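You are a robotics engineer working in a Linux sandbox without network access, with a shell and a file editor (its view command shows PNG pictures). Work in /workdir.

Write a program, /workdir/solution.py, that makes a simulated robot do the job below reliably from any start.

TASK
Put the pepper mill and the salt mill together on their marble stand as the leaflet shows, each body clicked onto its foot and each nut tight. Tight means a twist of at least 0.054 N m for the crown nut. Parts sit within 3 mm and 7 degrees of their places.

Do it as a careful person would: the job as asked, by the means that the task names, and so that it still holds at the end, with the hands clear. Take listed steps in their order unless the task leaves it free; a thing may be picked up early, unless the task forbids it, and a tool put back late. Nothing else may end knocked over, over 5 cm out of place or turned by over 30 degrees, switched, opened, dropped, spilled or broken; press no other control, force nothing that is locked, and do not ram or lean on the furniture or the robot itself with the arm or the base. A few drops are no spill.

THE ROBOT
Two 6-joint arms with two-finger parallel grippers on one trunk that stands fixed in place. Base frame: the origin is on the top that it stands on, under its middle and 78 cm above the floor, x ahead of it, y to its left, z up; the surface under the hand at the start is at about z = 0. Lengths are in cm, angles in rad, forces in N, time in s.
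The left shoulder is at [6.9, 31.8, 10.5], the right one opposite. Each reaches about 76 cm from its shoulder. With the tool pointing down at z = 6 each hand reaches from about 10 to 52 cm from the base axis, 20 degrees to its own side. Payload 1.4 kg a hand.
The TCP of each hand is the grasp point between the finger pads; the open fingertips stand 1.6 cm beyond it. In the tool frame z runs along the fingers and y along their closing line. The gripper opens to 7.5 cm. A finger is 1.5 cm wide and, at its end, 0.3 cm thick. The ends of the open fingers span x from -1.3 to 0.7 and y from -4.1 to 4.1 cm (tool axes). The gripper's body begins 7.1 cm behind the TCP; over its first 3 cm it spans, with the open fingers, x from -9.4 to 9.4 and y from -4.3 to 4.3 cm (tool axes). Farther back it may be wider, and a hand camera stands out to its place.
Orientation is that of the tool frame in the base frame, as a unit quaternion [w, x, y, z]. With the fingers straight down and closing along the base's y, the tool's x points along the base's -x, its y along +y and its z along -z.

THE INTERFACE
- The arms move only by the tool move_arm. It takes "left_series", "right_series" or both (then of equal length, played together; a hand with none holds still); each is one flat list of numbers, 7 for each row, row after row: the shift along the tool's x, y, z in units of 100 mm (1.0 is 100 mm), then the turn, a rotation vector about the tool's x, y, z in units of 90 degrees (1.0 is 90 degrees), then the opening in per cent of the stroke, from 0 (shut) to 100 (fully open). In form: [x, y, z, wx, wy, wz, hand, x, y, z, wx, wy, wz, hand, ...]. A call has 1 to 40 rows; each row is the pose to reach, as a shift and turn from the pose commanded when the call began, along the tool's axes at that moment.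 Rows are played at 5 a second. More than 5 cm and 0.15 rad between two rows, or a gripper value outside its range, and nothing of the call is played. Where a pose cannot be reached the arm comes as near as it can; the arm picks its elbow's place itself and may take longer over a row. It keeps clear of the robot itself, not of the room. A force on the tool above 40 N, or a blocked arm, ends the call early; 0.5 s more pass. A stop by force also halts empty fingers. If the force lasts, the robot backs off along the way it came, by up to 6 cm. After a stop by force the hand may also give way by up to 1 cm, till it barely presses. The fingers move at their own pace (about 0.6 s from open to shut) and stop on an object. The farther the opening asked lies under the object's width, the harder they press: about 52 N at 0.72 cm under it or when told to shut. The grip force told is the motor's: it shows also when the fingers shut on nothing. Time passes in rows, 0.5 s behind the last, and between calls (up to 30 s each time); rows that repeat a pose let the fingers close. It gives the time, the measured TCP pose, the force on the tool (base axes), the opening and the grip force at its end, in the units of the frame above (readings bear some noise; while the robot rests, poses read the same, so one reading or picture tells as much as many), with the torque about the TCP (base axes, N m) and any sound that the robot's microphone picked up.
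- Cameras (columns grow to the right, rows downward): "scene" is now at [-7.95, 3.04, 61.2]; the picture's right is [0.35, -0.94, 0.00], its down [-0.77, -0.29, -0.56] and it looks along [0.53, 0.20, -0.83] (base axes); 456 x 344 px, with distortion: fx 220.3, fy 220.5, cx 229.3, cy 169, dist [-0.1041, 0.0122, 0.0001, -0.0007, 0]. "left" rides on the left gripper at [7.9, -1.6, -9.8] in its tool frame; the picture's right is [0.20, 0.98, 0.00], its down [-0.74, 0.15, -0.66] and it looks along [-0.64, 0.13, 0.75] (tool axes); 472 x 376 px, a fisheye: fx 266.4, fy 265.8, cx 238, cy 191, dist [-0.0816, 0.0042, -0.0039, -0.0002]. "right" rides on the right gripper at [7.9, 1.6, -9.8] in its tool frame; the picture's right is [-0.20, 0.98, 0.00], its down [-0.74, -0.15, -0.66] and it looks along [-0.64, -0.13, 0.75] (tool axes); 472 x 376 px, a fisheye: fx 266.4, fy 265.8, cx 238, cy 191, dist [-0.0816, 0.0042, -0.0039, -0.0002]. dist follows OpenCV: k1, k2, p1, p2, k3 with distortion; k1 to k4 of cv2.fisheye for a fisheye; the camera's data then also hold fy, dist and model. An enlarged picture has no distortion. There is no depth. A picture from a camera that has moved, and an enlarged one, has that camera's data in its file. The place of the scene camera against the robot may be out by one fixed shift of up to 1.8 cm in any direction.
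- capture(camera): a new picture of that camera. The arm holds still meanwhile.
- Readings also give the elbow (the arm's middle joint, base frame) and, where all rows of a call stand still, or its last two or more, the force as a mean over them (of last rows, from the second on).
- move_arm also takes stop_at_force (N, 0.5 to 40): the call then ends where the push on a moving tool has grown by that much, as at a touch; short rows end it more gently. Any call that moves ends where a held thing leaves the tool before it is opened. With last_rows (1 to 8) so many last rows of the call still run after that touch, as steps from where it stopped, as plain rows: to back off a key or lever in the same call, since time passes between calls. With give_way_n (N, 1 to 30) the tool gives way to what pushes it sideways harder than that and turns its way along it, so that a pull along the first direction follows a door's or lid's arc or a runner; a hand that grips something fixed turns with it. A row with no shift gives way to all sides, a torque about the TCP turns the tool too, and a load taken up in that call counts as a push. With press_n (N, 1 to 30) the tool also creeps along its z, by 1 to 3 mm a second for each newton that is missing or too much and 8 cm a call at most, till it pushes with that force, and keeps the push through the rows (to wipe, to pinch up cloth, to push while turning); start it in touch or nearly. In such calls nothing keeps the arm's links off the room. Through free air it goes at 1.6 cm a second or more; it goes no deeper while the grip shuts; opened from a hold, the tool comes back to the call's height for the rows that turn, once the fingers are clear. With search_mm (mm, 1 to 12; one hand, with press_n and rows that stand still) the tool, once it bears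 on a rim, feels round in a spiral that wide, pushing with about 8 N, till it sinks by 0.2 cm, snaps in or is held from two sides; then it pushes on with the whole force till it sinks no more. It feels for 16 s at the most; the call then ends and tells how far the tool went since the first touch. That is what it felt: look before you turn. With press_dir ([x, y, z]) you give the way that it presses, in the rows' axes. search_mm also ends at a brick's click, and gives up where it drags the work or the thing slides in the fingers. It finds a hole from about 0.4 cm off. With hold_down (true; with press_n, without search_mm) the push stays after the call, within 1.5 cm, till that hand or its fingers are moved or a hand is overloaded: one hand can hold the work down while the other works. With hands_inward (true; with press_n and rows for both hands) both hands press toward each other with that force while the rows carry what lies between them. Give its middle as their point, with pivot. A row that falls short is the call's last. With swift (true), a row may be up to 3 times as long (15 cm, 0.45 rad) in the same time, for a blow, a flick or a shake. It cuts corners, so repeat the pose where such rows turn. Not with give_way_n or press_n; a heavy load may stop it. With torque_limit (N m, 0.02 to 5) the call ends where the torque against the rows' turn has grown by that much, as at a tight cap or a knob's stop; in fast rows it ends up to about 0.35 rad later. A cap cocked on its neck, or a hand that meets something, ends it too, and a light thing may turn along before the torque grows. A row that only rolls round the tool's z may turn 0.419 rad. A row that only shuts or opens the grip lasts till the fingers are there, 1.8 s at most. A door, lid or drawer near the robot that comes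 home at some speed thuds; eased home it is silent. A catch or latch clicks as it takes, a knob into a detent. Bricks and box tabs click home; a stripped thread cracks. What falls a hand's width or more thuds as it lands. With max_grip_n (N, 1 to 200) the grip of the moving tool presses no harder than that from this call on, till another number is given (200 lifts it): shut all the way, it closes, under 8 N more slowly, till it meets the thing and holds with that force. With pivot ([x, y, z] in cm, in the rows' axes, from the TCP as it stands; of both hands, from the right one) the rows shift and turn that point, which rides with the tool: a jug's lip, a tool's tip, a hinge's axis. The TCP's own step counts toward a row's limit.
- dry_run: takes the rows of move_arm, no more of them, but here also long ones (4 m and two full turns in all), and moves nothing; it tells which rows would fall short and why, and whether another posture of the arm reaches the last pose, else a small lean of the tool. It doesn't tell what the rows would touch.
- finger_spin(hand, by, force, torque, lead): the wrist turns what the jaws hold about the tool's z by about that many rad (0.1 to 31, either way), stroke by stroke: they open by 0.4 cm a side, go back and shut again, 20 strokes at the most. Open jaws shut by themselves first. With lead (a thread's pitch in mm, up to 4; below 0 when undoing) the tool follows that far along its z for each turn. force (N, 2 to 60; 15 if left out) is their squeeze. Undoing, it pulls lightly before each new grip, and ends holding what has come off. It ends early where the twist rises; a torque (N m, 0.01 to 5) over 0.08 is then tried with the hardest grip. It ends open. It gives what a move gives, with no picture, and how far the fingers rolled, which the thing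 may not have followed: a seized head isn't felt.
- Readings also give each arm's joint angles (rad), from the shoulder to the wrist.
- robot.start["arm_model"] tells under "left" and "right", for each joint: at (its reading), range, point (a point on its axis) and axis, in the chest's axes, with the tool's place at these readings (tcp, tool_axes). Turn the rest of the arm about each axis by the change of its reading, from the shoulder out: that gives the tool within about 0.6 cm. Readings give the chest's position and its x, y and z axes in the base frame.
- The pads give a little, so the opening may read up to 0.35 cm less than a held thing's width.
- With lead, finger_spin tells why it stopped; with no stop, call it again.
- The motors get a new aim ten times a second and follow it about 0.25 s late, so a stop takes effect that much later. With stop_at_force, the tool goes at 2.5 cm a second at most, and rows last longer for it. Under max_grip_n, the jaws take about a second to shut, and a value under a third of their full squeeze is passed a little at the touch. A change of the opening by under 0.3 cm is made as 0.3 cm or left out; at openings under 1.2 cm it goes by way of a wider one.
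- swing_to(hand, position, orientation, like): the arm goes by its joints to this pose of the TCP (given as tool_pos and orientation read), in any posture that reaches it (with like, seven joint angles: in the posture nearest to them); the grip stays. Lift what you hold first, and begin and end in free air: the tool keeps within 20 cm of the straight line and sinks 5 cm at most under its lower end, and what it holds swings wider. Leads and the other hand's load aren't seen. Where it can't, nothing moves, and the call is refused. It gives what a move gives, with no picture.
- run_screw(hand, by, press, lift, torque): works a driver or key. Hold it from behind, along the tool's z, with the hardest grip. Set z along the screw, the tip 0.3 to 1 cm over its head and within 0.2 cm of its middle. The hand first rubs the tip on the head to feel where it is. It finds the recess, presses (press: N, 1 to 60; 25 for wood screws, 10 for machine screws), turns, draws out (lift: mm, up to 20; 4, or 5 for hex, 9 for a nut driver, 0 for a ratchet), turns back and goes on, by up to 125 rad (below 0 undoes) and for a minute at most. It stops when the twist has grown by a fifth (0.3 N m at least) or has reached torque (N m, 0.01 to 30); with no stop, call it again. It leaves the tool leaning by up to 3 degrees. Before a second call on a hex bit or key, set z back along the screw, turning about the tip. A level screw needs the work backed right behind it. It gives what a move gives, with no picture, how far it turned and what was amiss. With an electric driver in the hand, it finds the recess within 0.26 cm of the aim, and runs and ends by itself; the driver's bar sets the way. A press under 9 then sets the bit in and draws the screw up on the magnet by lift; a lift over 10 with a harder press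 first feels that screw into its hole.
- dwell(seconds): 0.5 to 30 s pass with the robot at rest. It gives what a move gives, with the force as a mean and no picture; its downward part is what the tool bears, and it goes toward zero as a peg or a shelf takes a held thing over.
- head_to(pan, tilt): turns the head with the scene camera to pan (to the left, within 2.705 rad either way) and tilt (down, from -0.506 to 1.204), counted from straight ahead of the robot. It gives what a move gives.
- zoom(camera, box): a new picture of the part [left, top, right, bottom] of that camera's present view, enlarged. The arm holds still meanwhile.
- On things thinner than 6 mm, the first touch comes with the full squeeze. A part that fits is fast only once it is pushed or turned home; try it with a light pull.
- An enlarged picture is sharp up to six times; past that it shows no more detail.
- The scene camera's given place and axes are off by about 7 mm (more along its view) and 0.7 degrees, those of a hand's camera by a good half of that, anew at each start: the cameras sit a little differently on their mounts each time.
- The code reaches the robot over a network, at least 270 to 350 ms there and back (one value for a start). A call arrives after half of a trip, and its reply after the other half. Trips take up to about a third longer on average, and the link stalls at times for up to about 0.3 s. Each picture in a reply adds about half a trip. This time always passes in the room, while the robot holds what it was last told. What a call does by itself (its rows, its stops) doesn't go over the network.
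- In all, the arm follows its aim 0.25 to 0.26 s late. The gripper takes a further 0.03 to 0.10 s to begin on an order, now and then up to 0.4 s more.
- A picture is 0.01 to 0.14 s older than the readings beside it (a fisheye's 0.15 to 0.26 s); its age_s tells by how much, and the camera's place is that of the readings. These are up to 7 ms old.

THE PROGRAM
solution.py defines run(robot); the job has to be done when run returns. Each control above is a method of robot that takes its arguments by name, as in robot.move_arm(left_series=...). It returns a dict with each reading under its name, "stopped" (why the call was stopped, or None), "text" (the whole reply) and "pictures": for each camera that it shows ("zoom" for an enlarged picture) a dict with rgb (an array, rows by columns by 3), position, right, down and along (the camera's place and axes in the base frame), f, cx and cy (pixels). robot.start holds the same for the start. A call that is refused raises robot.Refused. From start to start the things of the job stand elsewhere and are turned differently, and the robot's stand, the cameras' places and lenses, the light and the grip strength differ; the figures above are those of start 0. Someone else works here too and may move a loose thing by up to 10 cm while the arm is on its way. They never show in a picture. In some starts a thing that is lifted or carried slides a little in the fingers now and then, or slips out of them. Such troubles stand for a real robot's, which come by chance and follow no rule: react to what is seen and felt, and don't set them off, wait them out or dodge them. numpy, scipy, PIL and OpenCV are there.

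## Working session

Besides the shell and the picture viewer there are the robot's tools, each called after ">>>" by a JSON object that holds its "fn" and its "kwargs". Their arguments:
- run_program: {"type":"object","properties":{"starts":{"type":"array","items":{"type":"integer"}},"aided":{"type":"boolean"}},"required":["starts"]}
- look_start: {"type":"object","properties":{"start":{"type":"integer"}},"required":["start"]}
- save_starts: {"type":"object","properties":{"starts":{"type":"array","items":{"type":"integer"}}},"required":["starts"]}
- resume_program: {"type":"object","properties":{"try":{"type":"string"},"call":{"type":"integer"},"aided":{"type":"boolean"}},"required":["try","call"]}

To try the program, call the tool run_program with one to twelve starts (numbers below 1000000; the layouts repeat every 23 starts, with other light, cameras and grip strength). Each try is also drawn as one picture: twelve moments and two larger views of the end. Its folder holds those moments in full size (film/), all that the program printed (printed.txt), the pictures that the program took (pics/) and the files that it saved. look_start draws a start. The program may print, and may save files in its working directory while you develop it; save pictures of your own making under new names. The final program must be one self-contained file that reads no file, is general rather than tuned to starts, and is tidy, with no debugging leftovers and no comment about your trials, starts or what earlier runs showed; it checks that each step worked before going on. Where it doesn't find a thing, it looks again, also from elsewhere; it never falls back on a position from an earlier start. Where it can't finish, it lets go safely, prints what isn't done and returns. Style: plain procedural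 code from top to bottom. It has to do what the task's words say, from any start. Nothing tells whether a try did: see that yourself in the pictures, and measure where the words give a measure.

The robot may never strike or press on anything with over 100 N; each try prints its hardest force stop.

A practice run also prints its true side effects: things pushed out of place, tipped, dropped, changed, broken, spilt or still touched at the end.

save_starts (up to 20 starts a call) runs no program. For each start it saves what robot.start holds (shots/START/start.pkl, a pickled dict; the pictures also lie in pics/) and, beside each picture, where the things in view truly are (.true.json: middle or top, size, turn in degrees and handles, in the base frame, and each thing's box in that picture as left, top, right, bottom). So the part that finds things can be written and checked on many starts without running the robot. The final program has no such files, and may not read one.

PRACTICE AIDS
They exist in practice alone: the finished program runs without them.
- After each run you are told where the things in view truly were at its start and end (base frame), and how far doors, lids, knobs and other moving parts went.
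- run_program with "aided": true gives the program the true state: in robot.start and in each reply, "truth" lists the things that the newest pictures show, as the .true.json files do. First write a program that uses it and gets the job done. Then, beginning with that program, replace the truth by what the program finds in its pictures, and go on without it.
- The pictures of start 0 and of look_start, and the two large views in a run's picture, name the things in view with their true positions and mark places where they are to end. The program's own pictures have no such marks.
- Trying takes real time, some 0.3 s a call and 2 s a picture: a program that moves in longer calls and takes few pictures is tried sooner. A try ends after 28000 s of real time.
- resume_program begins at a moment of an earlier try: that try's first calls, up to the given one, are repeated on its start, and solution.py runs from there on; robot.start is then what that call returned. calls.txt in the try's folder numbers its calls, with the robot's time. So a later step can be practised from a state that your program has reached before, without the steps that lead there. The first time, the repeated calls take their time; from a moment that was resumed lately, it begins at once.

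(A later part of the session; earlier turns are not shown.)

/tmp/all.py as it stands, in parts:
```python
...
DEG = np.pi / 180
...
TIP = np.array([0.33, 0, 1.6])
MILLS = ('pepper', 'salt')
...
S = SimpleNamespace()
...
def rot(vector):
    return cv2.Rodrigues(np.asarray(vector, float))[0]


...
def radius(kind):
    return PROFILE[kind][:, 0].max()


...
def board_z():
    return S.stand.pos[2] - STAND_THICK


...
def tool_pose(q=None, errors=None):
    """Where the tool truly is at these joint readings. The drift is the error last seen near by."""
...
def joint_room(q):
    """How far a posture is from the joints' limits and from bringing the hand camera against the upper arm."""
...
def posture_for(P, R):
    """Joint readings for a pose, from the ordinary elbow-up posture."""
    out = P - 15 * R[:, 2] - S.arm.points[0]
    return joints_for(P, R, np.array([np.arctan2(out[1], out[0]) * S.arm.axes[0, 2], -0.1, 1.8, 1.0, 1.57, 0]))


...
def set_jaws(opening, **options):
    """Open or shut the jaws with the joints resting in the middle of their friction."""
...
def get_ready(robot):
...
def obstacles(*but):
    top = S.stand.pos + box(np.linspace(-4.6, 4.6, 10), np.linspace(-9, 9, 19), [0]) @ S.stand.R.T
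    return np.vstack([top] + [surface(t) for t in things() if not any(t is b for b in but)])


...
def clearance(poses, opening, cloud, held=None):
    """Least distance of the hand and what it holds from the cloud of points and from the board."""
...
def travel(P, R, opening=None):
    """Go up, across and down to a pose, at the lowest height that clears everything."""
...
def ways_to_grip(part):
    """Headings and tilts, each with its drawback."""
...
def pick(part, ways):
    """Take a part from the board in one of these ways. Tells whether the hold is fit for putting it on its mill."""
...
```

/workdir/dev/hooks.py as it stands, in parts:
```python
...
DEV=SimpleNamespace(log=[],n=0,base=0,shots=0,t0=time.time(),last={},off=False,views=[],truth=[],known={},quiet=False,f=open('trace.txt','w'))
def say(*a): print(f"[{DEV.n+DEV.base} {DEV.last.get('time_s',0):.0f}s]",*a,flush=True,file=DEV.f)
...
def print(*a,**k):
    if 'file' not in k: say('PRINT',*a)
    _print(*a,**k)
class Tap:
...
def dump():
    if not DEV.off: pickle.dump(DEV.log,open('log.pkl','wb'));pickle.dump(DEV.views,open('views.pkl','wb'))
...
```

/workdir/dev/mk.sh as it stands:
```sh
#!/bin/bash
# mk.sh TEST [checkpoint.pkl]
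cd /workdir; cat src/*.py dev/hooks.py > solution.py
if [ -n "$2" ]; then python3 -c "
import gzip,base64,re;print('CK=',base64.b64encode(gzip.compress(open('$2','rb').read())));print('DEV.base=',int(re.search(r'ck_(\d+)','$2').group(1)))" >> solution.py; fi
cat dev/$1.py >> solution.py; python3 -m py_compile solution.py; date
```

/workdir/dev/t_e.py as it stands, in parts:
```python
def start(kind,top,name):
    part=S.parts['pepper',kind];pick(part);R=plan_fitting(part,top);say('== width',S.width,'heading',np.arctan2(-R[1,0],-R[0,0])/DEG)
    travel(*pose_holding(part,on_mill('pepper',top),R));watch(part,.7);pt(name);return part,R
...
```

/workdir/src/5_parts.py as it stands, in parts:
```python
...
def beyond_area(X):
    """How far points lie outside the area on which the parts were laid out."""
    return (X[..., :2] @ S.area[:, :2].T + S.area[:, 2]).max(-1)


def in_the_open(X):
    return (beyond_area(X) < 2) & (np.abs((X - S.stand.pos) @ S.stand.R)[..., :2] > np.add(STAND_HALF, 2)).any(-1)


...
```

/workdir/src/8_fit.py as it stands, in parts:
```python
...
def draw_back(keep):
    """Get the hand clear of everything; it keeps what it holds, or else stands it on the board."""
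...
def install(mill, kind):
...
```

```bash
cd /workdir; for s in 54 57; do echo == $s; grep -v "watch\|trim\|dip\|TEXT" runs/028_start$s/trace.txt | cut -c1-220; done
```

```text
== 54
[25 50s] ready [38.69 20.01  5.75] 8 [  8.25  -1.59 -10.1 ] [-8.43  4.81 61.38]
[43 105s] study shaft [ 4.91 13.8   0.01] axis [ 0.   -0.01  1.  ] score 0.38 s 0.93 | E[-0.12  0.18  0.01] y-90 t0 L-1.9
[47 114s] study shaft [ -3.8  -15.1    0.03] axis [0. 0. 1.] score 0.31 s 0.96 | E[0.07 0.11 0.03] y-90 t0 L-1.9
[47 114s] survey 14 pbody[ 4.  21.1] sbody[  4.2 -15.1] pfoot[-4.5 21.1] sfoot[-12.9 -14.4] shead[-4.3 29.5] phead[ 4.  29.5] sring[-13.   -5.4] pring[-13.5  29.7] pshaft[ 4.9 13.8] sshaft[ -3.8 -15.1] pspring[-11.   23.
[47 114s] #### install salt foot
[49 120s] sight foot d [-0.26 -0.16  0.26] z 0.26 s 0.8 off [-0.27 -0.21 -2.16] | E[-0.11 -0.1   0.21] y-90 t0 L-2.0
[51 124s] sight foot d [-0.08  0.06 -0.09] z 0.18 s 0.84 off [ 0.09  0.11 -0.19] | E[-0.19 -0.04  0.13] y-90 t0 L-2.0
[54 130s] == picked the salt foot True 4.88 heading -3
[54 130s] fit heading -44
[73 166s] DONE salt foot
[73 166s] #### install salt shaft
[73 166s] PRINT MOVED the salt shaft; trying again
[95 237s] study shaft [ -3.7  -15.     0.03] axis [0. 0. 1.] score 0.36 s 0.95 | E[0.17 0.22 0.03] y-90 t0 L-1.9
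[99 245s] study shaft [ 4.9  13.79  0.01] axis [-0.   -0.01  1.  ] score 0.33 s 0.93 | E[-0.14  0.17  0.01] y-90 t0 L-1.9
[99 245s] survey 14 pbody[ 4.  21.3] sbody[  4.3 -15. ] pfoot[-4.5 21.1] shead[-4.3 29.5] phead[ 4.2 29.5] sring[-13.   -5.3] pring[-13.5  29.7] sshaft[ -3.7 -15. ] pshaft[ 4.9 13.8] pspring[-11.1  23.6] sspring[-11.1  1
[103 253s] study shaft [ -3.7  -14.99   0.04] axis [0. 0. 1.] score 0.36 s 0.95 | E[0.17 0.22 0.04] y-90 t0 L-1.9
[105 258s] sight shaft d [-0.16 -0.27  0.12] z 0.16 s 0.93 off [ 2.38 -2.63 -2.24] | E[-0.01 -0.05  0.16] y-90 t0 L-1.9
[107 262s] sight shaft d [-0.04  0.01 -0.11] z 0.05 s 0.96 off [ 0.09 -0.16 -0.01] | E[ 0.   -0.07  0.05] y-90 t0 L-1.9
[110 272s] == picked the salt shaft True 0.5 heading -40
[110 272s] fit heading -41
[130 302s] DONE salt shaft
[130 302s] #### install salt ring
[132 308s] sight ring d [ 0.07 -0.03  0.07] z 0.07 s 0.97 off [-0.03  0.14 -2.23] | E[0.09 0.13 0.07] y-90 t0 L-2.0
[134 311s] sight ring d [-0.07 -0.04 -0.08] z -0.01 s 0.91 off [-0.04 -0.15 -0.02] | E[ 0.03  0.1  -0.01] y-90 t0 L-2.0
[137 320s] == picked the salt ring True 3.08 heading -86
[137 320s] fit heading -44
[154 352s] DONE salt ring
[154 352s] #### install salt spring
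[156 361s] sight spring d [-0.08 -0.24  0.08] z 0.08 s 0.86 off [ 0.4  -0.21 -1.99] | E[-0.23 -0.07  0.08] y-90 t0 L-2.0
[158 364s] sight spring d [ 0.3   0.22 -0.07] z 0.01 s 0.74 off [0.48 0.28 0.26] | E[0.07 0.15 0.01] y-90 t0 L-2.0
[160 366s] sight spring d [0.03 0.07 0.06] z 0.07 s 0.78 off [0.01 0.15 0.27] | E[0.1  0.22 0.07] y-90 t0 L-2.0
[164 376s] == picked the salt spring True 1.12 heading 45
[166 381s] PRINT TOPPLED the salt spring; trying again
[188 445s] study shaft [ 4.91 13.69  0.01] axis [-0.   -0.01  1.  ] score 0.38 s 0.94 | E[-0.13  0.07  0.01] y-90 t0 L-1.9
[188 445s] survey 14 pbody[ 4.1 21.2] sbody[  4.3 -15. ] pfoot[-4.5 21.1] shead[-4.4 29.5] phead[ 4.3 29.5] pring[-13.5  29.7] pshaft[ 4.9 13.7] pspring[-11.1  23.7] sspring[-11.8  23. ] pnut[-16.3  23.7] snut[-16.3  18.
[192 452s] study spring [-11.8  23.   -0.6] axis [0. 0. 1.] score 0.25 s 0.95 | E[-0.87 -0.53 -0.  ] y-90 t0 L-2.0
[194 457s] sight spring d [0.78 0.55 0.17] z 0.17 s 0.85 off [ 0.62  0.43 -2.49] | E[-0.09  0.01  0.17] y-90 t0 L-2.0
[196 460s] sight spring d [-0.07  0.07 -0.11] z 0.06 s 0.7 off [0.05 0.15 0.15] | E[-0.15  0.08  0.06] y-90 t0 L-2.0
[199 466s] == picked the salt spring True 1.12 heading 56
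[199 466s] fit heading -44
[224 518s] DONE salt spring
[224 518s] #### install salt body
[226 525s] sight body d [ 0.39  1.11 -0.07] z -0.07 s 0.38 off [ 0.47  1.01 -5.36] | E[ 4.23 -0.08 -0.07] y-90 t0 L-2.0
[226 525s] == picked the salt body None 7.0 heading 2
[226 525s] PRINT the salt body is not where it was; trying again
[248 593s] study shaft [ 4.91 13.69  0.  ] axis [ 0.   -0.01  1.  ] score 0.34 s 0.92 | E[-0.12  0.08  0.  ] y-90 t0 L-1.9
[248 593s] survey 14 pbody[ 4.  21.1] sbody[  0.9 -13.5] pfoot[-4.5 21. ] shead[-4.4 29.5] phead[ 3.9 29.2] pring[-13.5  29.6] pshaft[ 4.9 13.7] pspring[-4.6  3. ] pnut[-16.3  23.6] snut[-16.3  18. ]
[252 601s] study body [  0.87 -13.49   2.13] axis [0. 0. 1.] score 0.3 s 0.94 | E[0.41 0.31 0.03] y-90 t0 L-2.0
[254 609s] sight body d [-0.62 -0.34  0.12] z 0.15 s 0.95 off [-0.49 -0.63 -5.06] | E[-0.2  -0.03  0.15] y-90 t0 L-2.0
[256 613s] sight body d [ 0.09 -0.16  0.03] z 0.18 s 0.94 off [ 0.26 -0.15  0.44] | E[-0.11 -0.19  0.18] y-90 t0 L-2.0
[258 615s] sight body d [ 0.15  0.16 -0.07] z 0.11 s 0.96 off [ 0.05  0.04 -0.  ] | E[ 0.04 -0.03  0.11] y-90 t0 L-2.0
[260 620s] == picked the salt body True 4.5 heading 25
[262 627s] PRINT TOPPLED the salt body; trying again
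[284 691s] study shaft [ 4.81 13.69  0.  ] axis [ 0.   -0.01  1.  ] score 0.34 s 0.93 | E[-0.23  0.07  0.  ] y-90 t0 L-1.9
[284 691s] survey 14 pbody[ 4.  21.1] sbody[ -8.  -18.3] pfoot[-4.5 21.1] shead[-4.3 29.5] phead[ 4.2 29.4] pring[-13.5  29.7] pshaft[ 4.8 13.7] pspring[-4.6  2.9] pnut[-16.3  23.7] snut[-16.3  18.1]
[288 701s] study body [ -8.   -18.31   2.1 ] axis [0. 0. 1.] score 0.17 s 0.46 | E[-4.75  4.77  3.4 ] y49 t6 L-5.7
[288 701s] PRINT the salt body was not found; trying again
[309 794s] study shaft [ 4.91 13.79  0.01] axis [ 0.   -0.01  1.  ] score 0.36 s 0.93 | E[-0.12  0.18  0.01] y-90 t0 L-1.9
[309 794s] survey 14 pbody[ 4.  21.1] sbody[ -7.2 -18. ] pfoot[-4.5 21.1] shead[-4.4 29.4] phead[ 3.6 28.9] pring[-13.5  29.7] pshaft[ 4.9 13.8] pspring[-4.6 -2.3] pnut[-16.3  23.6] snut[-16.3  18.1]
[313 804s] study body [ -7.2 -18.    2.1] axis [0. 0. 1.] score 0.2 s 0.44 | E[-3.94  5.08  3.4 ] y49 t6 L-5.7
[317 814s] study body [  7.1 -20.1   2.1] axis [0. 0. 1.] score 0.09 s 0.45 | E[10.36  3.02  3.4 ] y49 t6 L-5.7
[317 814s] PRINT the salt body was not found; trying again
[338 907s] study shaft [ 4.81 13.69 -0.  ] axis [ 0.   -0.01  1.  ] score 0.35 s 0.93 | E[-0.22  0.08 -0.  ] y-90 t0 L-1.9
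[338 907s] survey 14 pbody[ 4.  21.2] sbody[ -7.8 -18.3] pfoot[-4.5 21.1] shead[-4.3 29.7] phead[ 4.2 29.6] pring[-13.5  29.7] pshaft[ 4.8 13.7] pspring[ 6.8 18.2] pnut[-16.3  23.7] snut[-16.3  18.1]
[342 917s] study body [ -7.8 -18.3   2.1] axis [0. 0. 1.] score 0.17 s 0.52 | E[-4.54  4.77  3.4 ] y49 t6 L-5.7
[344 950s] sight body d [-1.81 -1.08  0.37] z 0.36 s 0.45 off [-1.75 -0.83 -5.64] | E[-6.35  3.69  3.76] y49 t6 L-5.7
[344 950s] == picked the salt body None 7.0 heading -97
[344 950s] PRINT the salt body is not where it was; trying again
[347 960s] PRINT FAILED body KeyError('giveup')
[349 965s] real 2503 cpu 413
== 57
[25 51s] ready [33.57 30.23  5.86] 8 [ 7.28 -1.59 -9.44] [-8.44  5.51 62.82]
[43 107s] study shaft [ -3.79 -15.19   0.02] axis [0.   0.01 1.  ] score 0.38 s 0.9 | E[0.02 0.05 0.02] y-90 t0 L-1.9
[47 115s] study shaft [ 4.82 13.68  0.01] axis [ 0.01 -0.01  1.  ] score 0.37 s 0.9 | E[-0.13  0.05  0.01] y-89 t0 L-1.9
[47 115s] survey 14 pbody[ 3.9 21.1] sbody[  4.3 -15.1] pfoot[-4.5 21. ] sfoot[-13.  -14.5] shead[-4.5 29.5] phead[ 3.6 28.9] sring[-13.1  -5.4] pring[-13.6  29.7] sshaft[ -3.8 -15.2] pshaft[ 4.8 13.7] pspring[-11.2  23.
[47 115s] #### install pepper foot
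[49 122s] sight foot d [-0.17  0.11  0.07] z 0.07 s 0.82 off [-0.23  0.05 -2.25] | E[-0.16  0.12  0.02] y-90 t0 L-2.0
[51 125s] sight foot d [-0.06 -0.07 -0.02] z 0.05 s 0.81 off [ 0.16 -0.14  0.18] | E[-0.23  0.05 -0.  ] y-90 t0 L-2.0
[55 137s] == picked the pepper foot True 4.86 heading 7
[55 137s] fit heading -10
[71 169s] twirl 0.01
[77 176s] DONE pepper foot
[77 176s] #### install pepper shaft
[79 183s] sight shaft d [ 0.15  0.02 -0.02] z -0.02 s 0.89 off [ 3.55 -0.11 -2.63] | E[ 0.03  0.08 -0.02] y-89 t0 L-1.9
[81 186s] sight shaft d [-0.05 -0.16 -0.06] z -0.07 s 0.86 off [ 0.02 -0.07 -0.23] | E[ 0.05 -0.07 -0.08] y-89 t0 L-1.9
[84 194s] == picked the pepper shaft True 0.49 heading 0
[84 194s] fit heading 0
[100 218s] DONE pepper shaft
[100 218s] #### install pepper ring
[100 218s] PRINT MOVED the pepper ring; trying again
[122 287s] study shaft [ -3.79 -15.09   0.02] axis [0.   0.01 1.  ] score 0.41 s 0.9 | E[0.02 0.15 0.02] y-90 t0 L-1.9
[122 287s] survey 14 sbody[  4.1 -15.1] pbody[ 4.1 21. ] sfoot[-13.  -14.4] shead[-4.5 28.5] phead[ 3.9 29.3] sring[-13.1  -5.4] pring[-13.5  29.7] sshaft[ -3.8 -15.1] pspring[-11.   23.6] sspring[-11.  18.] pnut[-16.3  
[126 297s] study ring [-13.5   29.7   -0.69] axis [0. 0. 1.] score 0.5 s 0.93 | E[0.01 0.2  0.01] y-90 t0 L-2.0
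[128 302s] sight ring d [-1.75 -2.34 -0.29] z -0.28 s 0.56 off [-1.91 -2.3  -2.48] | E[-0.75  0.66 -0.28] y-93 t0 L-2.0
[128 302s] == picked the pepper ring None 4.96 heading 125
[128 302s] PRINT the pepper ring is not where it was; trying again
[150 366s] study shaft [ -3.79 -15.09   0.02] axis [0.   0.01 1.  ] score 0.42 s 0.89 | E[0.03 0.16 0.02] y-90 t0 L-1.9
[150 366s] survey 14 sbody[  4. -15.] pbody[ 3.9 21. ] sfoot[-13.  -14.4] shead[-4.6 29.3] phead[ 3.9 29.3] sring[-13.1  -5.4] pring[-14.6  26.7] sshaft[ -3.8 -15.1] pspring[-11.2  23.5] sspring[-11.2  17.9] pnut[-16.4  
[154 376s] study ring [-14.6   26.69  -0.68] axis [0. 0. 1.] score 0.49 s 0.91 | E[-0.09 -0.01  0.02] y-93 t0 L-2.0
[156 381s] sight ring d [0.03 0.06 0.18] z 0.2 s 0.9 off [ 0.07 -0.12 -2.1 ] | E[-0.06  0.06  0.2 ] y-93 t0 L-2.0
[158 384s] sight ring d [ 0.14 -0.19 -0.03] z 0.18 s 0.84 off [ 0.09 -0.04  0.11] | E[ 0.07 -0.13  0.18] y-93 t0 L-2.0
[160 389s] == picked the pepper ring True 3.02 heading 100
[160 389s] fit heading -19
[177 422s] DONE pepper ring
[177 422s] #### install pepper spring
[179 431s] sight spring d [ 0.05 -0.03  0.01] z 0.01 s 0.91 off [ 0.19  0.1  -2.2 ] | E[-0.14 -0.02  0.01] y-90 t0 L-2.0
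[181 434s] sight spring d [0.15 0.04 0.13] z 0.14 s 0.81 off [0.21 0.23 0.25] | E[0.   0.02 0.14] y-90 t0 L-2.0
[185 445s] == picked the pepper spring True 1.08 heading 67
[187 452s] PRINT TOPPLED the pepper spring; trying again
[209 516s] study shaft [ -3.68 -15.19   0.03] axis [0.   0.01 1.  ] score 0.41 s 0.89 | E[0.11 0.07 0.02] y-90 t0 L-1.9
[209 516s] survey 14 sbody[  4.1 -15.1] pbody[ 3.9 21.1] sfoot[-13.  -14.5] shead[-4.6 29.3] phead[ 3.9 29.2] sring[-13.1  -5.4] sshaft[ -3.7 -15.2] pspring[-11.2  18. ] sspring[  2.3 -17.6] pnut[-16.3  23.5] snut[-16.3 
[213 525s] study spring [-11.2  18.   -0.6] axis [0. 0. 1.] score 0.39 s 0.91 | E[-0.19  0.    0.  ] y-90 t0 L-2.0
[215 530s] sight spring d [ 0.12 -0.09  0.16] z 0.17 s 0.86 off [ 0.18 -0.15 -2.38] | E[-0.07 -0.08  0.17] y-90 t0 L-2.0
[217 533s] sight spring d [ 0.08  0.03 -0.08] z 0.08 s 0.79 off [0.08 0.18 0.  ] | E[ 0.01 -0.06  0.08] y-90 t0 L-2.0
[220 542s] == picked the pepper spring True 1.08 heading 72
[220 542s] fit heading -20
[238 578s] DONE pepper spring
[238 578s] #### install pepper body
[240 586s] sight body d [-0.25 -0.17 -0.03] z -0.03 s 0.9 off [ 0.01 -0.09 -5.81] | E[-0.34 -0.07 -0.03] y-90 t0 L-2.0
[242 590s] sight body d [ 0.32 -0.01 -0.02] z -0.05 s 0.83 off [ 0.34 -0.   -0.16] | E[-0.03 -0.09 -0.05] y-90 t0 L-2.0
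[246 601s] == picked the pepper body True 4.52 heading 33
[248 608s] PRINT TOPPLED the pepper body; trying again
[270 675s] study shaft [ -3.79 -15.19   0.02] axis [0.   0.01 1.  ] score 0.37 s 0.89 | E[0.02 0.06 0.02] y-90 t0 L-1.9
[270 675s] survey 13 sbody[  4.1 -15.2] sfoot[-13.1 -14.4] shead[-4.6 29.4] phead[ 3.7 29.1] sring[-13.2  -5.4] sshaft[ -3.8 -15.2] sspring[-11.6 -12.4] pnut[-16.3  18. ] snut[-16.3  23.6]
[274 714s] study body [ 5.69 20.4   0.51] axis [-0.  1. -0.] score 0.2 s 0.28 | E[-5.2  -2.8   3.71] y-179 t91 L-6.8
[278 724s] study body [ 5.64 21.9   0.51] axis [0.02 1.   0.  ] score 0.15 s 0.26 | E[-5.25 -1.3   3.71] y-179 t91 L-6.8
[278 724s] PRINT the pepper body was not found; trying again
[299 790s] study shaft [ -3.79 -15.09   0.02] axis [0.   0.01 1.  ] score 0.37 s 0.89 | E[0.03 0.16 0.02] y-90 t0 L-1.9
[299 790s] survey 13 sbody[  4.1 -15. ] sfoot[-13.  -14.4] shead[-4.5 29.5] phead[ 4.2 29.5] sring[-13.1  -5.4] sshaft[ -3.8 -15.1] sspring[-15.   40.9] pnut[-16.4  23.6] snut[-16.4  18. ]
[303 829s] study body [ 5.61 19.7   0.53] axis [ 0.   -1.    0.01] score 0.19 s 0.27 | E[-5.28 -3.51  3.73] y-179 t91 L-6.8
[307 839s] study body [ 6.   22.    0.52] axis [ 0.09 -1.    0.  ] score 0.14 s 0.28 | E[-4.89 -1.2   3.72] y-179 t91 L-6.8
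[307 839s] PRINT the pepper body was not found; trying again
[328 907s] study shaft [ -3.79 -15.19   0.02] axis [0.   0.01 1.  ] score 0.37 s 0.88 | E[0.02 0.06 0.02] y-90 t0 L-1.9
[328 907s] survey 13 sbody[  4.1 -15.1] sfoot[-13.  -14.4] shead[-4.5 29.4] phead[ 3.8 29.2] sring[-13.1  -5.4] sshaft[ -3.8 -15.2] sspring[-15.4  41.9] pnut[-16.4  23.5] snut[-16.3  17.9]
[332 945s] study body [ 5.61 20.1   0.52] axis [ 0. -1.  0.] score 0.2 s 0.27 | E[-5.28 -3.1   3.72] y-179 t91 L-6.8
[332 945s] PRINT the pepper body was not found; trying again
[353 1010s] study shaft [ -3.79 -15.19   0.02] axis [0.   0.01 1.  ] score 0.36 s 0.89 | E[0.02 0.06 0.02] y-90 t0 L-1.9
[353 1010s] survey 13 sbody[  4.1 -15.1] sfoot[-13.  -14.4] shead[-4.6 29.2] phead[ 3.8 29. ] sring[-13.1  -5.4] sshaft[ -3.8 -15.2] sspring[  1.6 -17.2] pnut[-16.4  17.9] snut[-16.4  23.4]
[357 1048s] study body [ 5.43 19.9   0.52] axis [-0.03  1.    0.  ] score 0.23 s 0.29 | E[-5.47 -3.3   3.72] y-179 t91 L-6.8
[357 1048s] PRINT the pepper body was not found; trying again
[360 1057s] PRINT FAILED body KeyError('giveup')
[362 1063s] real 2698 cpu 473
```

```bash
cd /workdir && for s in 55 61; do echo == $s; grep -v "watch\|trim\|dip\|TEXT" runs/028_start$s/trace.txt | sed -n '/TOPPLED the salt spring/,$p' | cut -c1-220; done; tail -qn1 runs/028_start*/trace.txt
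```

```text
== 55
[161 370s] PRINT TOPPLED the salt spring; trying again
[183 433s] study shaft [ 5.1 13.7  0. ] axis [ 0. -0.  1.] score 0.3 s 0.89 | E[-0.03  0.15  0.  ] y-90 t0 L-1.9
[183 433s] survey 14 pbody[ 4.1 20.9] sbody[  4.3 -15.3] pfoot[-4.4 20.8] shead[-4.5 28.6] phead[ 3.8 28.7] pring[-13.2  29.3] pshaft[ 5.1 13.7] pspring[-10.9  23.3] sspring[-20.5  39.2] pnut[-15.9  17.7] snut[-16.1  23.
[187 441s] study spring [-20.5  39.2  -0.6] axis [0. 0. 1.] score 0.22 s 0.25 | E[-9.96 15.46  0.  ] y-90 t0 L-2.0
[191 453s] study spring [-4.6 -2.6 -0.6] axis [0. 0. 1.] score 0.26 s 0.4 | E[  6.83 -16.75   0.8 ] y-84 t90 L-2.2
[195 460s] study spring [-4.5 -6.5 -0.6] axis [0. 0. 1.] score 0.24 s 0.6 | E[  6.98 -20.65   0.8 ] y-84 t90 L-2.2
[199 497s] study spring [-11.5   13.83  -1.4 ] axis [-0.99 -0.12  0.03] score 0.33 s 0.83 | E[-0.26 -0.41  0.  ] y-84 t90 L-2.2
[203 506s] study spring [ 2.8  24.4  -1.41] axis [-0.17  0.99  0.  ] score 0.23 s 0.41 | E[13.51  0.93 -0.81] y-90 t0 L-2.0
[207 514s] study spring [-10.3   24.89  -1.42] axis [ 0.26  0.96 -0.01] score 0.2 s 0.85 | E[ 0.41  1.27 -0.82] y-90 t0 L-2.0
[211 523s] study spring [  5.2 -11.7  -1.4] axis [-0.34  0.94  0.  ] score 0.19 s 0.37 | E[ 16.74 -25.74  -0.  ] y-84 t90 L-2.2
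[211 523s] plan [  0. 105.] yaw 75
[213 532s] sight spring d [-1.16 -0.68  0.  ] z 0.6 s 0.32 off [-1.1  -0.62 -2.8 ] | E[-0.73  0.57 -0.82] y-90 t0 L-2.0
[213 532s] == picked the salt spring None 2.88 heading 75
[213 532s] PRINT the salt spring is not where it was; trying again
[235 595s] study shaft [ 4.9 13.5  0. ] axis [ 0. -0.  1.] score 0.36 s 0.9 | E[-0.24 -0.05  0.  ] y-90 t0 L-1.9
[235 595s] survey 14 pbody[ 4.  20.8] sbody[  4.4 -15.2] pfoot[-4.5 20.7] phead[ 3.7 28.7] shead[-4.8 28.6] pring[-13.5  29.3] pshaft[ 4.9 13.5] pspring[-11.1  23.4] sspring[-4.7 -2.7] pnut[-16.2  17.8] snut[-16.2  23.4]
[239 603s] study spring [-4.7 -2.7 -0.6] axis [0. 0. 1.] score 0.26 s 0.42 | E[  6.73 -16.86   0.8 ] y-84 t90 L-2.2
[243 614s] study spring [-11.6   22.8   -0.61] axis [0. 0. 1.] score 0.24 s 0.93 | E[-0.86 -0.83 -0.01] y-90 t0 L-2.0
[245 619s] sight spring d [0.61 0.67 0.04] z 0.03 s 0.77 off [ 0.67  0.6  -2.95] | E[-0.26 -0.16  0.03] y-90 t0 L-2.0
[247 622s] sight spring d [-0.03 -0.19  0.  ] z 0.04 s 0.64 off [ 0.05 -0.07  0.08] | E[-0.29 -0.35  0.04] y-90 t0 L-2.0
[249 627s] == picked the salt spring True 1.14 heading 44
[249 627s] fit heading -28
[266 657s] DONE salt spring
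[266 657s] #### install salt body
[268 666s] sight body d [-0.74  0.11 -0.02] z -0.02 s 0.91 off [-0.52  0.09 -5.64] | E[-0.17  0.15 -0.02] y-90 t0 L-2.0
[270 669s] sight body d [ 0.25 -0.1   0.1 ] z 0.08 s 0.93 off [ 0.21 -0.11 -0.12] | E[0.09 0.05 0.08] y-90 t0 L-2.0
[275 682s] == picked the salt body True 4.51 heading 3
[276 685s] PRINT TOPPLED the salt body; trying again
[298 749s] study shaft [ 5.  13.5  0. ] axis [ 0. -0.  1.] score 0.31 s 0.91 | E[-0.13 -0.04  0.  ] y-90 t0 L-1.9
[298 749s] survey 14 pbody[ 4.  20.7] sbody[  3.8 -15. ] pfoot[-4.5 20.8] shead[-4.5 28.6] phead[ 3.5 28.8] pring[-13.4  29.3] pshaft[ 5.  13.5] pspring[-20.6  39.4] pnut[-16.2  23.4] snut[-16.2  17.9]
[302 757s] study body [  3.78 -14.99   2.12] axis [0. 0. 1.] score 0.42 s 0.93 | E[0.36 0.15 0.02] y-90 t0 L-2.0
[304 763s] sight body d [-0.37 -0.01  0.01] z 0.04 s 0.92 off [-0.08 -0.05 -6.17] | E[-0.01  0.13  0.04] y-90 t0 L-2.0
[306 766s] sight body d [ 0.1  -0.06 -0.01] z 0.03 s 0.93 off [ 0.25  0.02 -0.17] | E[0.09 0.08 0.03] y-90 t0 L-2.0
[310 776s] == picked the salt body True 4.51 heading 2
[310 776s] fit heading -28
[329 813s] click None [10.6, 20.5, 0.2]
[333 817s] DONE salt body
[334 822s] real 2271 cpu 255
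== 61
[164 375s] PRINT TOPPLED the salt spring; trying again
[186 439s] study shaft [ 4.81 14.   -0.02] axis [0.   0.25 0.97] score 0.31 s 0.79 | E[-0.09  0.03 -0.28] y-86 t15 L-1.9
[186 439s] survey 14 pbody[ 3.6 21. ] sbody[  4.3 -15.1] pfoot[-4.8 20.9] shead[-4.8 29.2] phead[ 3.4 29.1] pring[-13.8  29.4] pshaft[ 4.8 13.5] pspring[-11.3  23.4] sspring[-15.3  15.4] pnut[-16.5  23.3] snut[-16.4  17.
[190 446s] study spring [-15.3  15.4  -0.6] axis [0. 0. 1.] score 0.26 s 0.8 | E[-0.3 -0.5  0.8] y-40 t90 L-2.2
[194 457s] study spring [-4.5 -2.5 -0.6] axis [0. 0. 1.] score 0.25 s 0.48 | E[ 10.38 -18.47   0.8 ] y-40 t90 L-2.2
[198 464s] study spring [-4.5 -6.4 -0.6] axis [0. 0. 1.] score 0.25 s 0.63 | E[ 10.36 -22.37   0.8 ] y-40 t90 L-2.2
[202 502s] study spring [-15.01  15.61  -1.4 ] axis [-0.6  -0.8   0.04] score 0.3 s 0.92 | E[-0.01 -0.3   0.  ] y-40 t90 L-2.2
[202 502s] plan None yaw -127
[202 502s] == picked the salt spring None 7.49 heading 22
[202 502s] PRINT there is no room to grip the salt spring; trying again
[223 561s] study shaft [ 4.81 14.09 -0.02] axis [0.   0.25 0.97] score 0.3 s 0.78 | E[-0.09  0.13 -0.28] y-86 t15 L-1.9
[223 561s] survey 14 pbody[ 3.7 21.1] sbody[  4.5 -15. ] pfoot[-4.8 20.9] shead[-4.8 29.2] phead[ 3.2 28.7] pring[-13.8  29.4] pshaft[ 4.8 13.6] pspring[-11.4  23.4] sspring[-15.2  15.4] pnut[-16.5  23.4] snut[ 8.6 27.3]
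[227 568s] study spring [-15.2  15.4  -0.6] axis [0. 0. 1.] score 0.29 s 0.76 | E[-0.2 -0.5  0.8] y-40 t90 L-2.2
[231 578s] study spring [-15.6  15.   -0.6] axis [0. 0. 1.] score 0.28 s 0.79 | E[-0.61 -0.9   0.8 ] y-40 t90 L-2.2
[235 584s] study spring [-11.9   22.6   -0.61] axis [0. 0. 1.] score 0.25 s 0.9 | E[-0.76 -0.82 -0.01] y-90 t0 L-2.0
[237 588s] sight spring d [0.75 0.8  0.09] z 0.09 s 0.84 off [ 0.82  0.74 -2.05] | E[-0.   -0.03  0.09] y-90 t0 L-2.0
[239 591s] sight spring d [ 0.03 -0.   -0.05] z 0.03 s 0.8 off [0.15 0.05 0.15] | E[ 0.03 -0.03  0.03] y-90 t0 L-2.0
[242 598s] == picked the salt spring True 1.08 heading 69
[242 598s] fit heading -37
[262 638s] DONE salt spring
[262 638s] #### install salt body
[264 647s] sight body d [-0.57 -0.36  0.12] z 0.12 s 0.94 off [-0.58 -0.5  -5.63] | E[-0.16 -0.18  0.12] y-90 t0 L-2.0
[266 651s] sight body d [-0.03 -0.02 -0.06] z 0.06 s 0.9 off [ 0.2  -0.11 -0.01] | E[-0.2  -0.2   0.06] y-90 t0 L-2.0
[270 661s] == picked the salt body True 4.5 heading -5
[271 663s] PRINT TOPPLED the salt body; trying again
[293 728s] study shaft [ 4.81 13.75  0.  ] axis [ 0. -0.  1.] score 0.37 s 0.91 | E[-0.1   0.01  0.  ] y-88 t0 L-1.9
[293 728s] survey 14 sbody[  4.  -14.8] pbody[ 3.6 21.1] pfoot[-4.7 20.9] shead[-4.8 29.2] phead[ 3.3 28.7] pring[-13.8  29.3] pshaft[ 4.8 13.8] pspring[-15.3  15.4] pnut[-16.4  23.3] snut[-16.4  17.8]
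[297 737s] study body [  3.99 -14.8    2.12] axis [0. 0. 1.] score 0.39 s 0.95 | E[0.09 0.28 0.02] y-90 t0 L-2.0
[299 743s] sight body d [-0.37 -0.45  0.09] z 0.1 s 0.96 off [-0.22 -0.62 -5.99] | E[-0.27 -0.17  0.1 ] y-90 t0 L-2.0
[301 746s] sight body d [ 0.15 -0.11  0.05] z 0.15 s 0.9 off [ 0.23 -0.12  0.07] | E[-0.13 -0.27  0.15] y-90 t0 L-2.0
[304 755s] == picked the salt body True 4.46 heading -6
[304 755s] fit heading -37
[324 795s] click None [11.1, 19.7, -1.8]
[328 798s] DONE salt body
[329 803s] real 2303 cpu 253
[349 965s] real 2503 cpu 413
[334 822s] real 2271 cpu 255
[362 1063s] real 2698 cpu 473
[317 803s] real 2233 cpu 241
[320 806s] real 2409 cpu 242
[329 803s] real 2303 cpu 253
[306 713s] real 2078 cpu 194
[284 695s] real 1904 cpu 178
```

```bash
cd /workdir && for s in 58 59 62 65; do echo == $s; grep -v "trim\|dip\|TEXT" runs/028_start$s/trace.txt | sed -n '/TOPPLED the .* body/,$p' | grep -v "study shaft" | cut -c1-200 | ( [ $s = 58 ] && cat || grep -v watch); done
```

```text
== 58
[215 530s] PRINT TOPPLED the pepper body; trying again
[237 595s] survey 14 sbody[  4.3 -15.1] pbody[-0.7 16.9] sfoot[-12.9 -14.6] shead[-5.  29.1] phead[ 3.7 29.6] sring[-13.   -5.6] sshaft[ -3.6 -15.2] sspring[  2.4 -17.6] pnut[-16.4  23.2] snut[-16.3  
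[241 604s] study body [-0.7 16.9  2.1] axis [0. 0. 1.] score 0.14 s 0.29 | E[-4.79 -5.59  1.7 ] y28 t91 L-2.8
[245 642s] study body [ 3.2  22.13  0.47] axis [-0.51  0.86 -0.01] score 0.36 s 0.86 | E[-0.83 -0.41  0.07] y28 t91 L-2.8
[249 652s] study body [ 1.48 24.28  0.5 ] axis [ 0.57 -0.82 -0.  ] score 0.21 s 0.39 | E[-2.52  1.76  0.1 ] y28 t91 L-2.8
[253 662s] study body [ 4.73 21.49  0.55] axis [-0.53  0.85  0.02] score 0.19 s 0.83 | E[ 0.7  -1.07  0.15] y28 t91 L-2.8
[253 662s] plan [ 0. 95.] yaw 121
[255 669s] sight body d [1.05 0.34 0.13] z 2.64 s 0.84 off [ 0.86  0.19 -4.71] | E[ 0.2  -0.09  0.19] y28 t91 L-2.8
[257 672s] sight body d [ 0.04 -0.21  0.04] z 2.67 s 0.73 off [ 0.17 -0.21 -0.16] | E[ 0.25 -0.3   0.23] y28 t91 L-2.8
[262 686s] == picked the pepper body False 4.56 heading 121
[266 703s] laid [-3.4  15.81  0.51] [-0.77  0.64  0.  ]
[266 703s] plan [ 0. 58.] yaw 140
[268 706s] sight body d [-0.18  0.1   0.02] z 2.64 s 0.78 off [-0.04  0.08 -4.48] | E[ 0.29 -0.21  0.24] y47 t91 L-2.7
[270 710s] sight body d [-0.02  0.09  0.15] z 2.79 s 0.88 off [0.1  0.12 0.23] | E[ 0.28 -0.12  0.39] y47 t91 L-2.7
[273 716s] == picked the pepper body True 4.46 heading 141
[273 716s] fit heading -18
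[276 726s] watch body d [-0.44  0.46 -0.05] L 15.55 off [-0.71  0.49] lean [ 4.  -0.9] tip [0.03 0.03] s 0.95 0.56 [0.9, 0.9] | E[-0.02  0.03 -0.06] y-33 t5 L15.3
[279 733s] watch body d [-0.12 -0.31  0.03] L 2.76 off [-0.38 -0.3 ] lean [1.2 0.6] tip  s 0.89 0.59 [0.9, 0.5] | E[ 0.   -0.05 -0.04] y-33 t1 L2.7
[282 738s] watch body d [-0.03 -0.05 -0.02] L 2.89 off [-0.12 -0.02] lean [0.7 0.4] tip  s 0.92 0.64 [0.9, 0.5] | E[ 0.02  0.   -0.01] y-32 t1 L2.8
[286 747s] watch body d [-0.01  0.02 -0.01] L 2.99 off [-0.02  0.02] lean [0.5 0.5] tip  s 0.89 0.64 [0.9, 0.5] | E[ 0.01 -0.04 -0.01] y-32 t1 L3.0
[289 752s] watch body d [0.09 0.05 0.04] L 1.51 off [-0.03 -0.04] lean [2.8 2.1] tip  s 0.93 0.7 [0.9, 0.8] | E[-0.03  0.01  0.  ] y-32 t4 L1.3
[294 760s] watch body d [-0.09 -0.06  0.17] L 1.47 off [-0.09 -0.06] lean [0.1 0.1] tip  s 0.9 0.57 [0.9, 0.9] | E[ 0.02 -0.05  0.07] y-36 t0 L1.4
[297 764s] watch body d [ 0.04  0.01 -0.04] L 1.43 off [-0.05 -0.05] lean [ 0. -0.] tip  s 0.87 0.56 [0.9, 0.7] | E[ 0.05 -0.05  0.03] y-36 t0 L1.4
[301 772s] watch body d [-0.02 -0.18  0.04] L 1.47 off [-0.06 -0.18] lean [-0.   0.6] tip  s 0.9 0.56 [0.9, 0.7] | E[-0.06 -0.04  0.07] y-35 t1 L1.4
[305 780s] watch body d [ 0.02 -0.04 -0.09] L 2.48 off [-0.01 -0.01] lean [0.3 0.4] tip  s 0.89 0.57 [0.9, 0.6] | E[ 0.01  0.01 -0.02] y-35 t0 L2.5
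[308 784s] watch body d [-0.01 -0.03  0.11] L 1.5 off [-0.09 -0.11] lean [2.3 1.2] tip  s 0.93 0.61 [0.9, 0.6] | E[-0.03 -0.03 -0.  ] y-35 t3 L1.3
[312 792s] click None [9.9, 18.6, 25.4, 0.1]
[316 796s] watch body d [-0.04 -0.09  0.02] L 1.32 off [-0.04 -0.09] lean [-0.2  0. ] tip  s 0.81 0.51 [0.9, 1.0] | E[0.05 0.02 0.02] y-35 t0 L1.3
[316 796s] DONE pepper body
[317 803s] real 2233 cpu 241
== 59
[266 672s] PRINT TOPPLED the salt body; trying again
[288 740s] survey 14 pbody[ 4.  21.1] sbody[  3.8 -14.8] pfoot[-4.5 21. ] shead[-4.5 29.2] phead[ 4.  29.3] pring[-13.4  29.5] pshaft[ 5.  13.7] pspring[-11.   23.6] pnut[-16.1  17.9] snut[-16.1  23.5
[292 749s] study body [  3.79 -14.8    2.1 ] axis [0. 0. 1.] score 0.31 s 0.94 | E[0.03 0.31 0.  ] y-90 t0 L-2.0
[294 754s] sight body d [-0.15 -0.27  0.01] z 0.01 s 0.94 off [ 0.01 -0.33 -6.19] | E[-0.11  0.04  0.01] y-90 t0 L-2.0
[296 758s] sight body d [ 0.1  -0.08 -0.06] z -0.05 s 0.93 off [ 0.13 -0.12 -0.23] | E[-0.02 -0.04 -0.05] y-90 t0 L-2.0
[300 768s] == picked the salt body True 4.55 heading -2
[300 768s] fit heading -35
[315 797s] click None [9.8, 19.1, 1.3]
[319 801s] DONE salt body
[320 806s] real 2409 cpu 242
== 62
[252 582s] PRINT TOPPLED the salt body; trying again
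[274 649s] survey 14 pbody[ 3.6 21.3] sbody[  3.9 -14.9] pfoot[-4.8 21.1] shead[-5.1 29.1] phead[ 3.4 29. ] pring[-13.9  29.5] pshaft[ 4.6 13.9] pspring[ 8.4 28. ] pnut[-16.6  23.4] snut[-16.5  17.9]
[278 658s] study body [  3.88 -14.9    2.13] axis [0. 0. 1.] score 0.47 s 0.95 | E[0.22 0.14 0.03] y-96 t0 L-2.0
[280 663s] sight body d [-0.47 -0.22  0.23] z 0.25 s 0.96 off [-0.2  -0.31 -5.72] | E[-0.26 -0.07  0.25] y-96 t0 L-2.0
[282 667s] sight body d [ 0.1  -0.07 -0.1 ] z 0.15 s 0.94 off [ 0.3  -0.04 -0.2 ] | E[-0.15 -0.13  0.15] y-96 t0 L-2.0
[286 677s] == picked the salt body True 4.46 heading 3
[286 677s] fit heading -26
[301 705s] click None [8.7, 19.0, 0.8]
[305 708s] DONE salt body
[306 713s] real 2078 cpu 194
== 65
[229 561s] PRINT TOPPLED the salt body; trying again
[251 627s] survey 14 sbody[  3.8 -15.1] pbody[ 4.2 20.9] pfoot[-4.4 20.7] shead[-4.3 29. ] phead[ 4.  28.7] pring[-13.4  29.3] pshaft[ 4.8 13.5] pspring[  8.7 -14.5] pnut[-16.2  23.3] snut[-16.2  17.8
[255 636s] study body [  3.79 -15.09   2.12] axis [0. 0. 1.] score 0.39 s 0.94 | E[0.22 0.14 0.02] y-89 t0 L-2.0
[257 642s] sight body d [-0.28  0.08  0.07] z 0.09 s 0.95 off [-0.15 -0.01 -5.8 ] | E[-0.06  0.22  0.09] y-89 t0 L-2.0
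[259 646s] sight body d [ 0.08 -0.11 -0.08] z 0.0 s 0.87 off [ 0.21 -0.14 -0.04] | E[0.03 0.12 0.  ] y-89 t0 L-2.0
[263 656s] == picked the salt body True 4.48 heading -9
[263 656s] fit heading -39
[279 687s] click None [9.6, 19.5, 25.9, -0.5]
[283 690s] DONE salt body
[284 695s] real 1904 cpu 178
```

```bash
cd /workdir && grep -l "slipped out" runs/*/printed.txt | while read f; do echo "$f: $(grep -h 'slipped out' $f | tr '\n' '|') => $(tail -n1 $f | cut -c1-100)"; done
```

```text
runs/024_start54/printed.txt: the pepper head has slipped out of the fingers; trying again| => Both mills are assembled.
runs/026_start62/printed.txt: the pepper head has slipped out of the fingers; trying again| => Both mills are assembled.
```

```bash
cd /workdir && cat > dev/t_spr.py <<'E'

def run(robot):
    tap=Tap(robot)
    try:
        get_ready(tap)
        rng=np.random.default_rng(int(robot.start['pictures']['scene']['rgb'].sum())%100000+11)
        _put=put_on;_so=single_out
        def limited(mill,kind,attempt):
            if attempt>3: raise KeyError('giveup')
            return _so(mill,kind,attempt)
        def topple(part):
            P,R=tool_pose();cloud=obstacles()
            for _ in range(300):
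                a=rng.uniform(0,6.3);R1=rot(np.array([np.cos(a),np.sin(a),0])*rng.uniform(55,70)*DEG)@R
                X=np.r_[P[:2]+rng.uniform([-2,-22],[14,6]),board_z()+radius(part.kind)+2.]
                P1=X-R1@TIP
                if beyond_area(X)<-2 and in_the_open(X) and joint_room(posture_for(P1,R1))>.1 and clearance([(P1,R1)],S.width+1,cloud,part)>.7:
                    travel(P1,R1);break
            S.held=None;set_jaws(min(S.width+1.4,7.5));say('TOPPLED')
            draw_back(False)
        mill='pepper'
        install(mill,'foot');install(mill,'shaft')
        for m in MILLS:
            p=S.parts[m,'spring'];pick(p,ways_to_grip(p));topple(p);S.parts.pop((m,'spring'))
        globals()['single_out']=limited
        try: install(mill,'spring');say('DONE')
        except (Trouble,KeyError) as t: print('FAILED',repr(t))
        draw_back(False)
    except Exception: say(traceback.format_exc());raise
    finally: say('real',round(time.time()-DEV.t0),'cpu',round(time.process_time()));dump()
E
dev/mk.sh t_spr
```

```text
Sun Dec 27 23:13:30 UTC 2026
```

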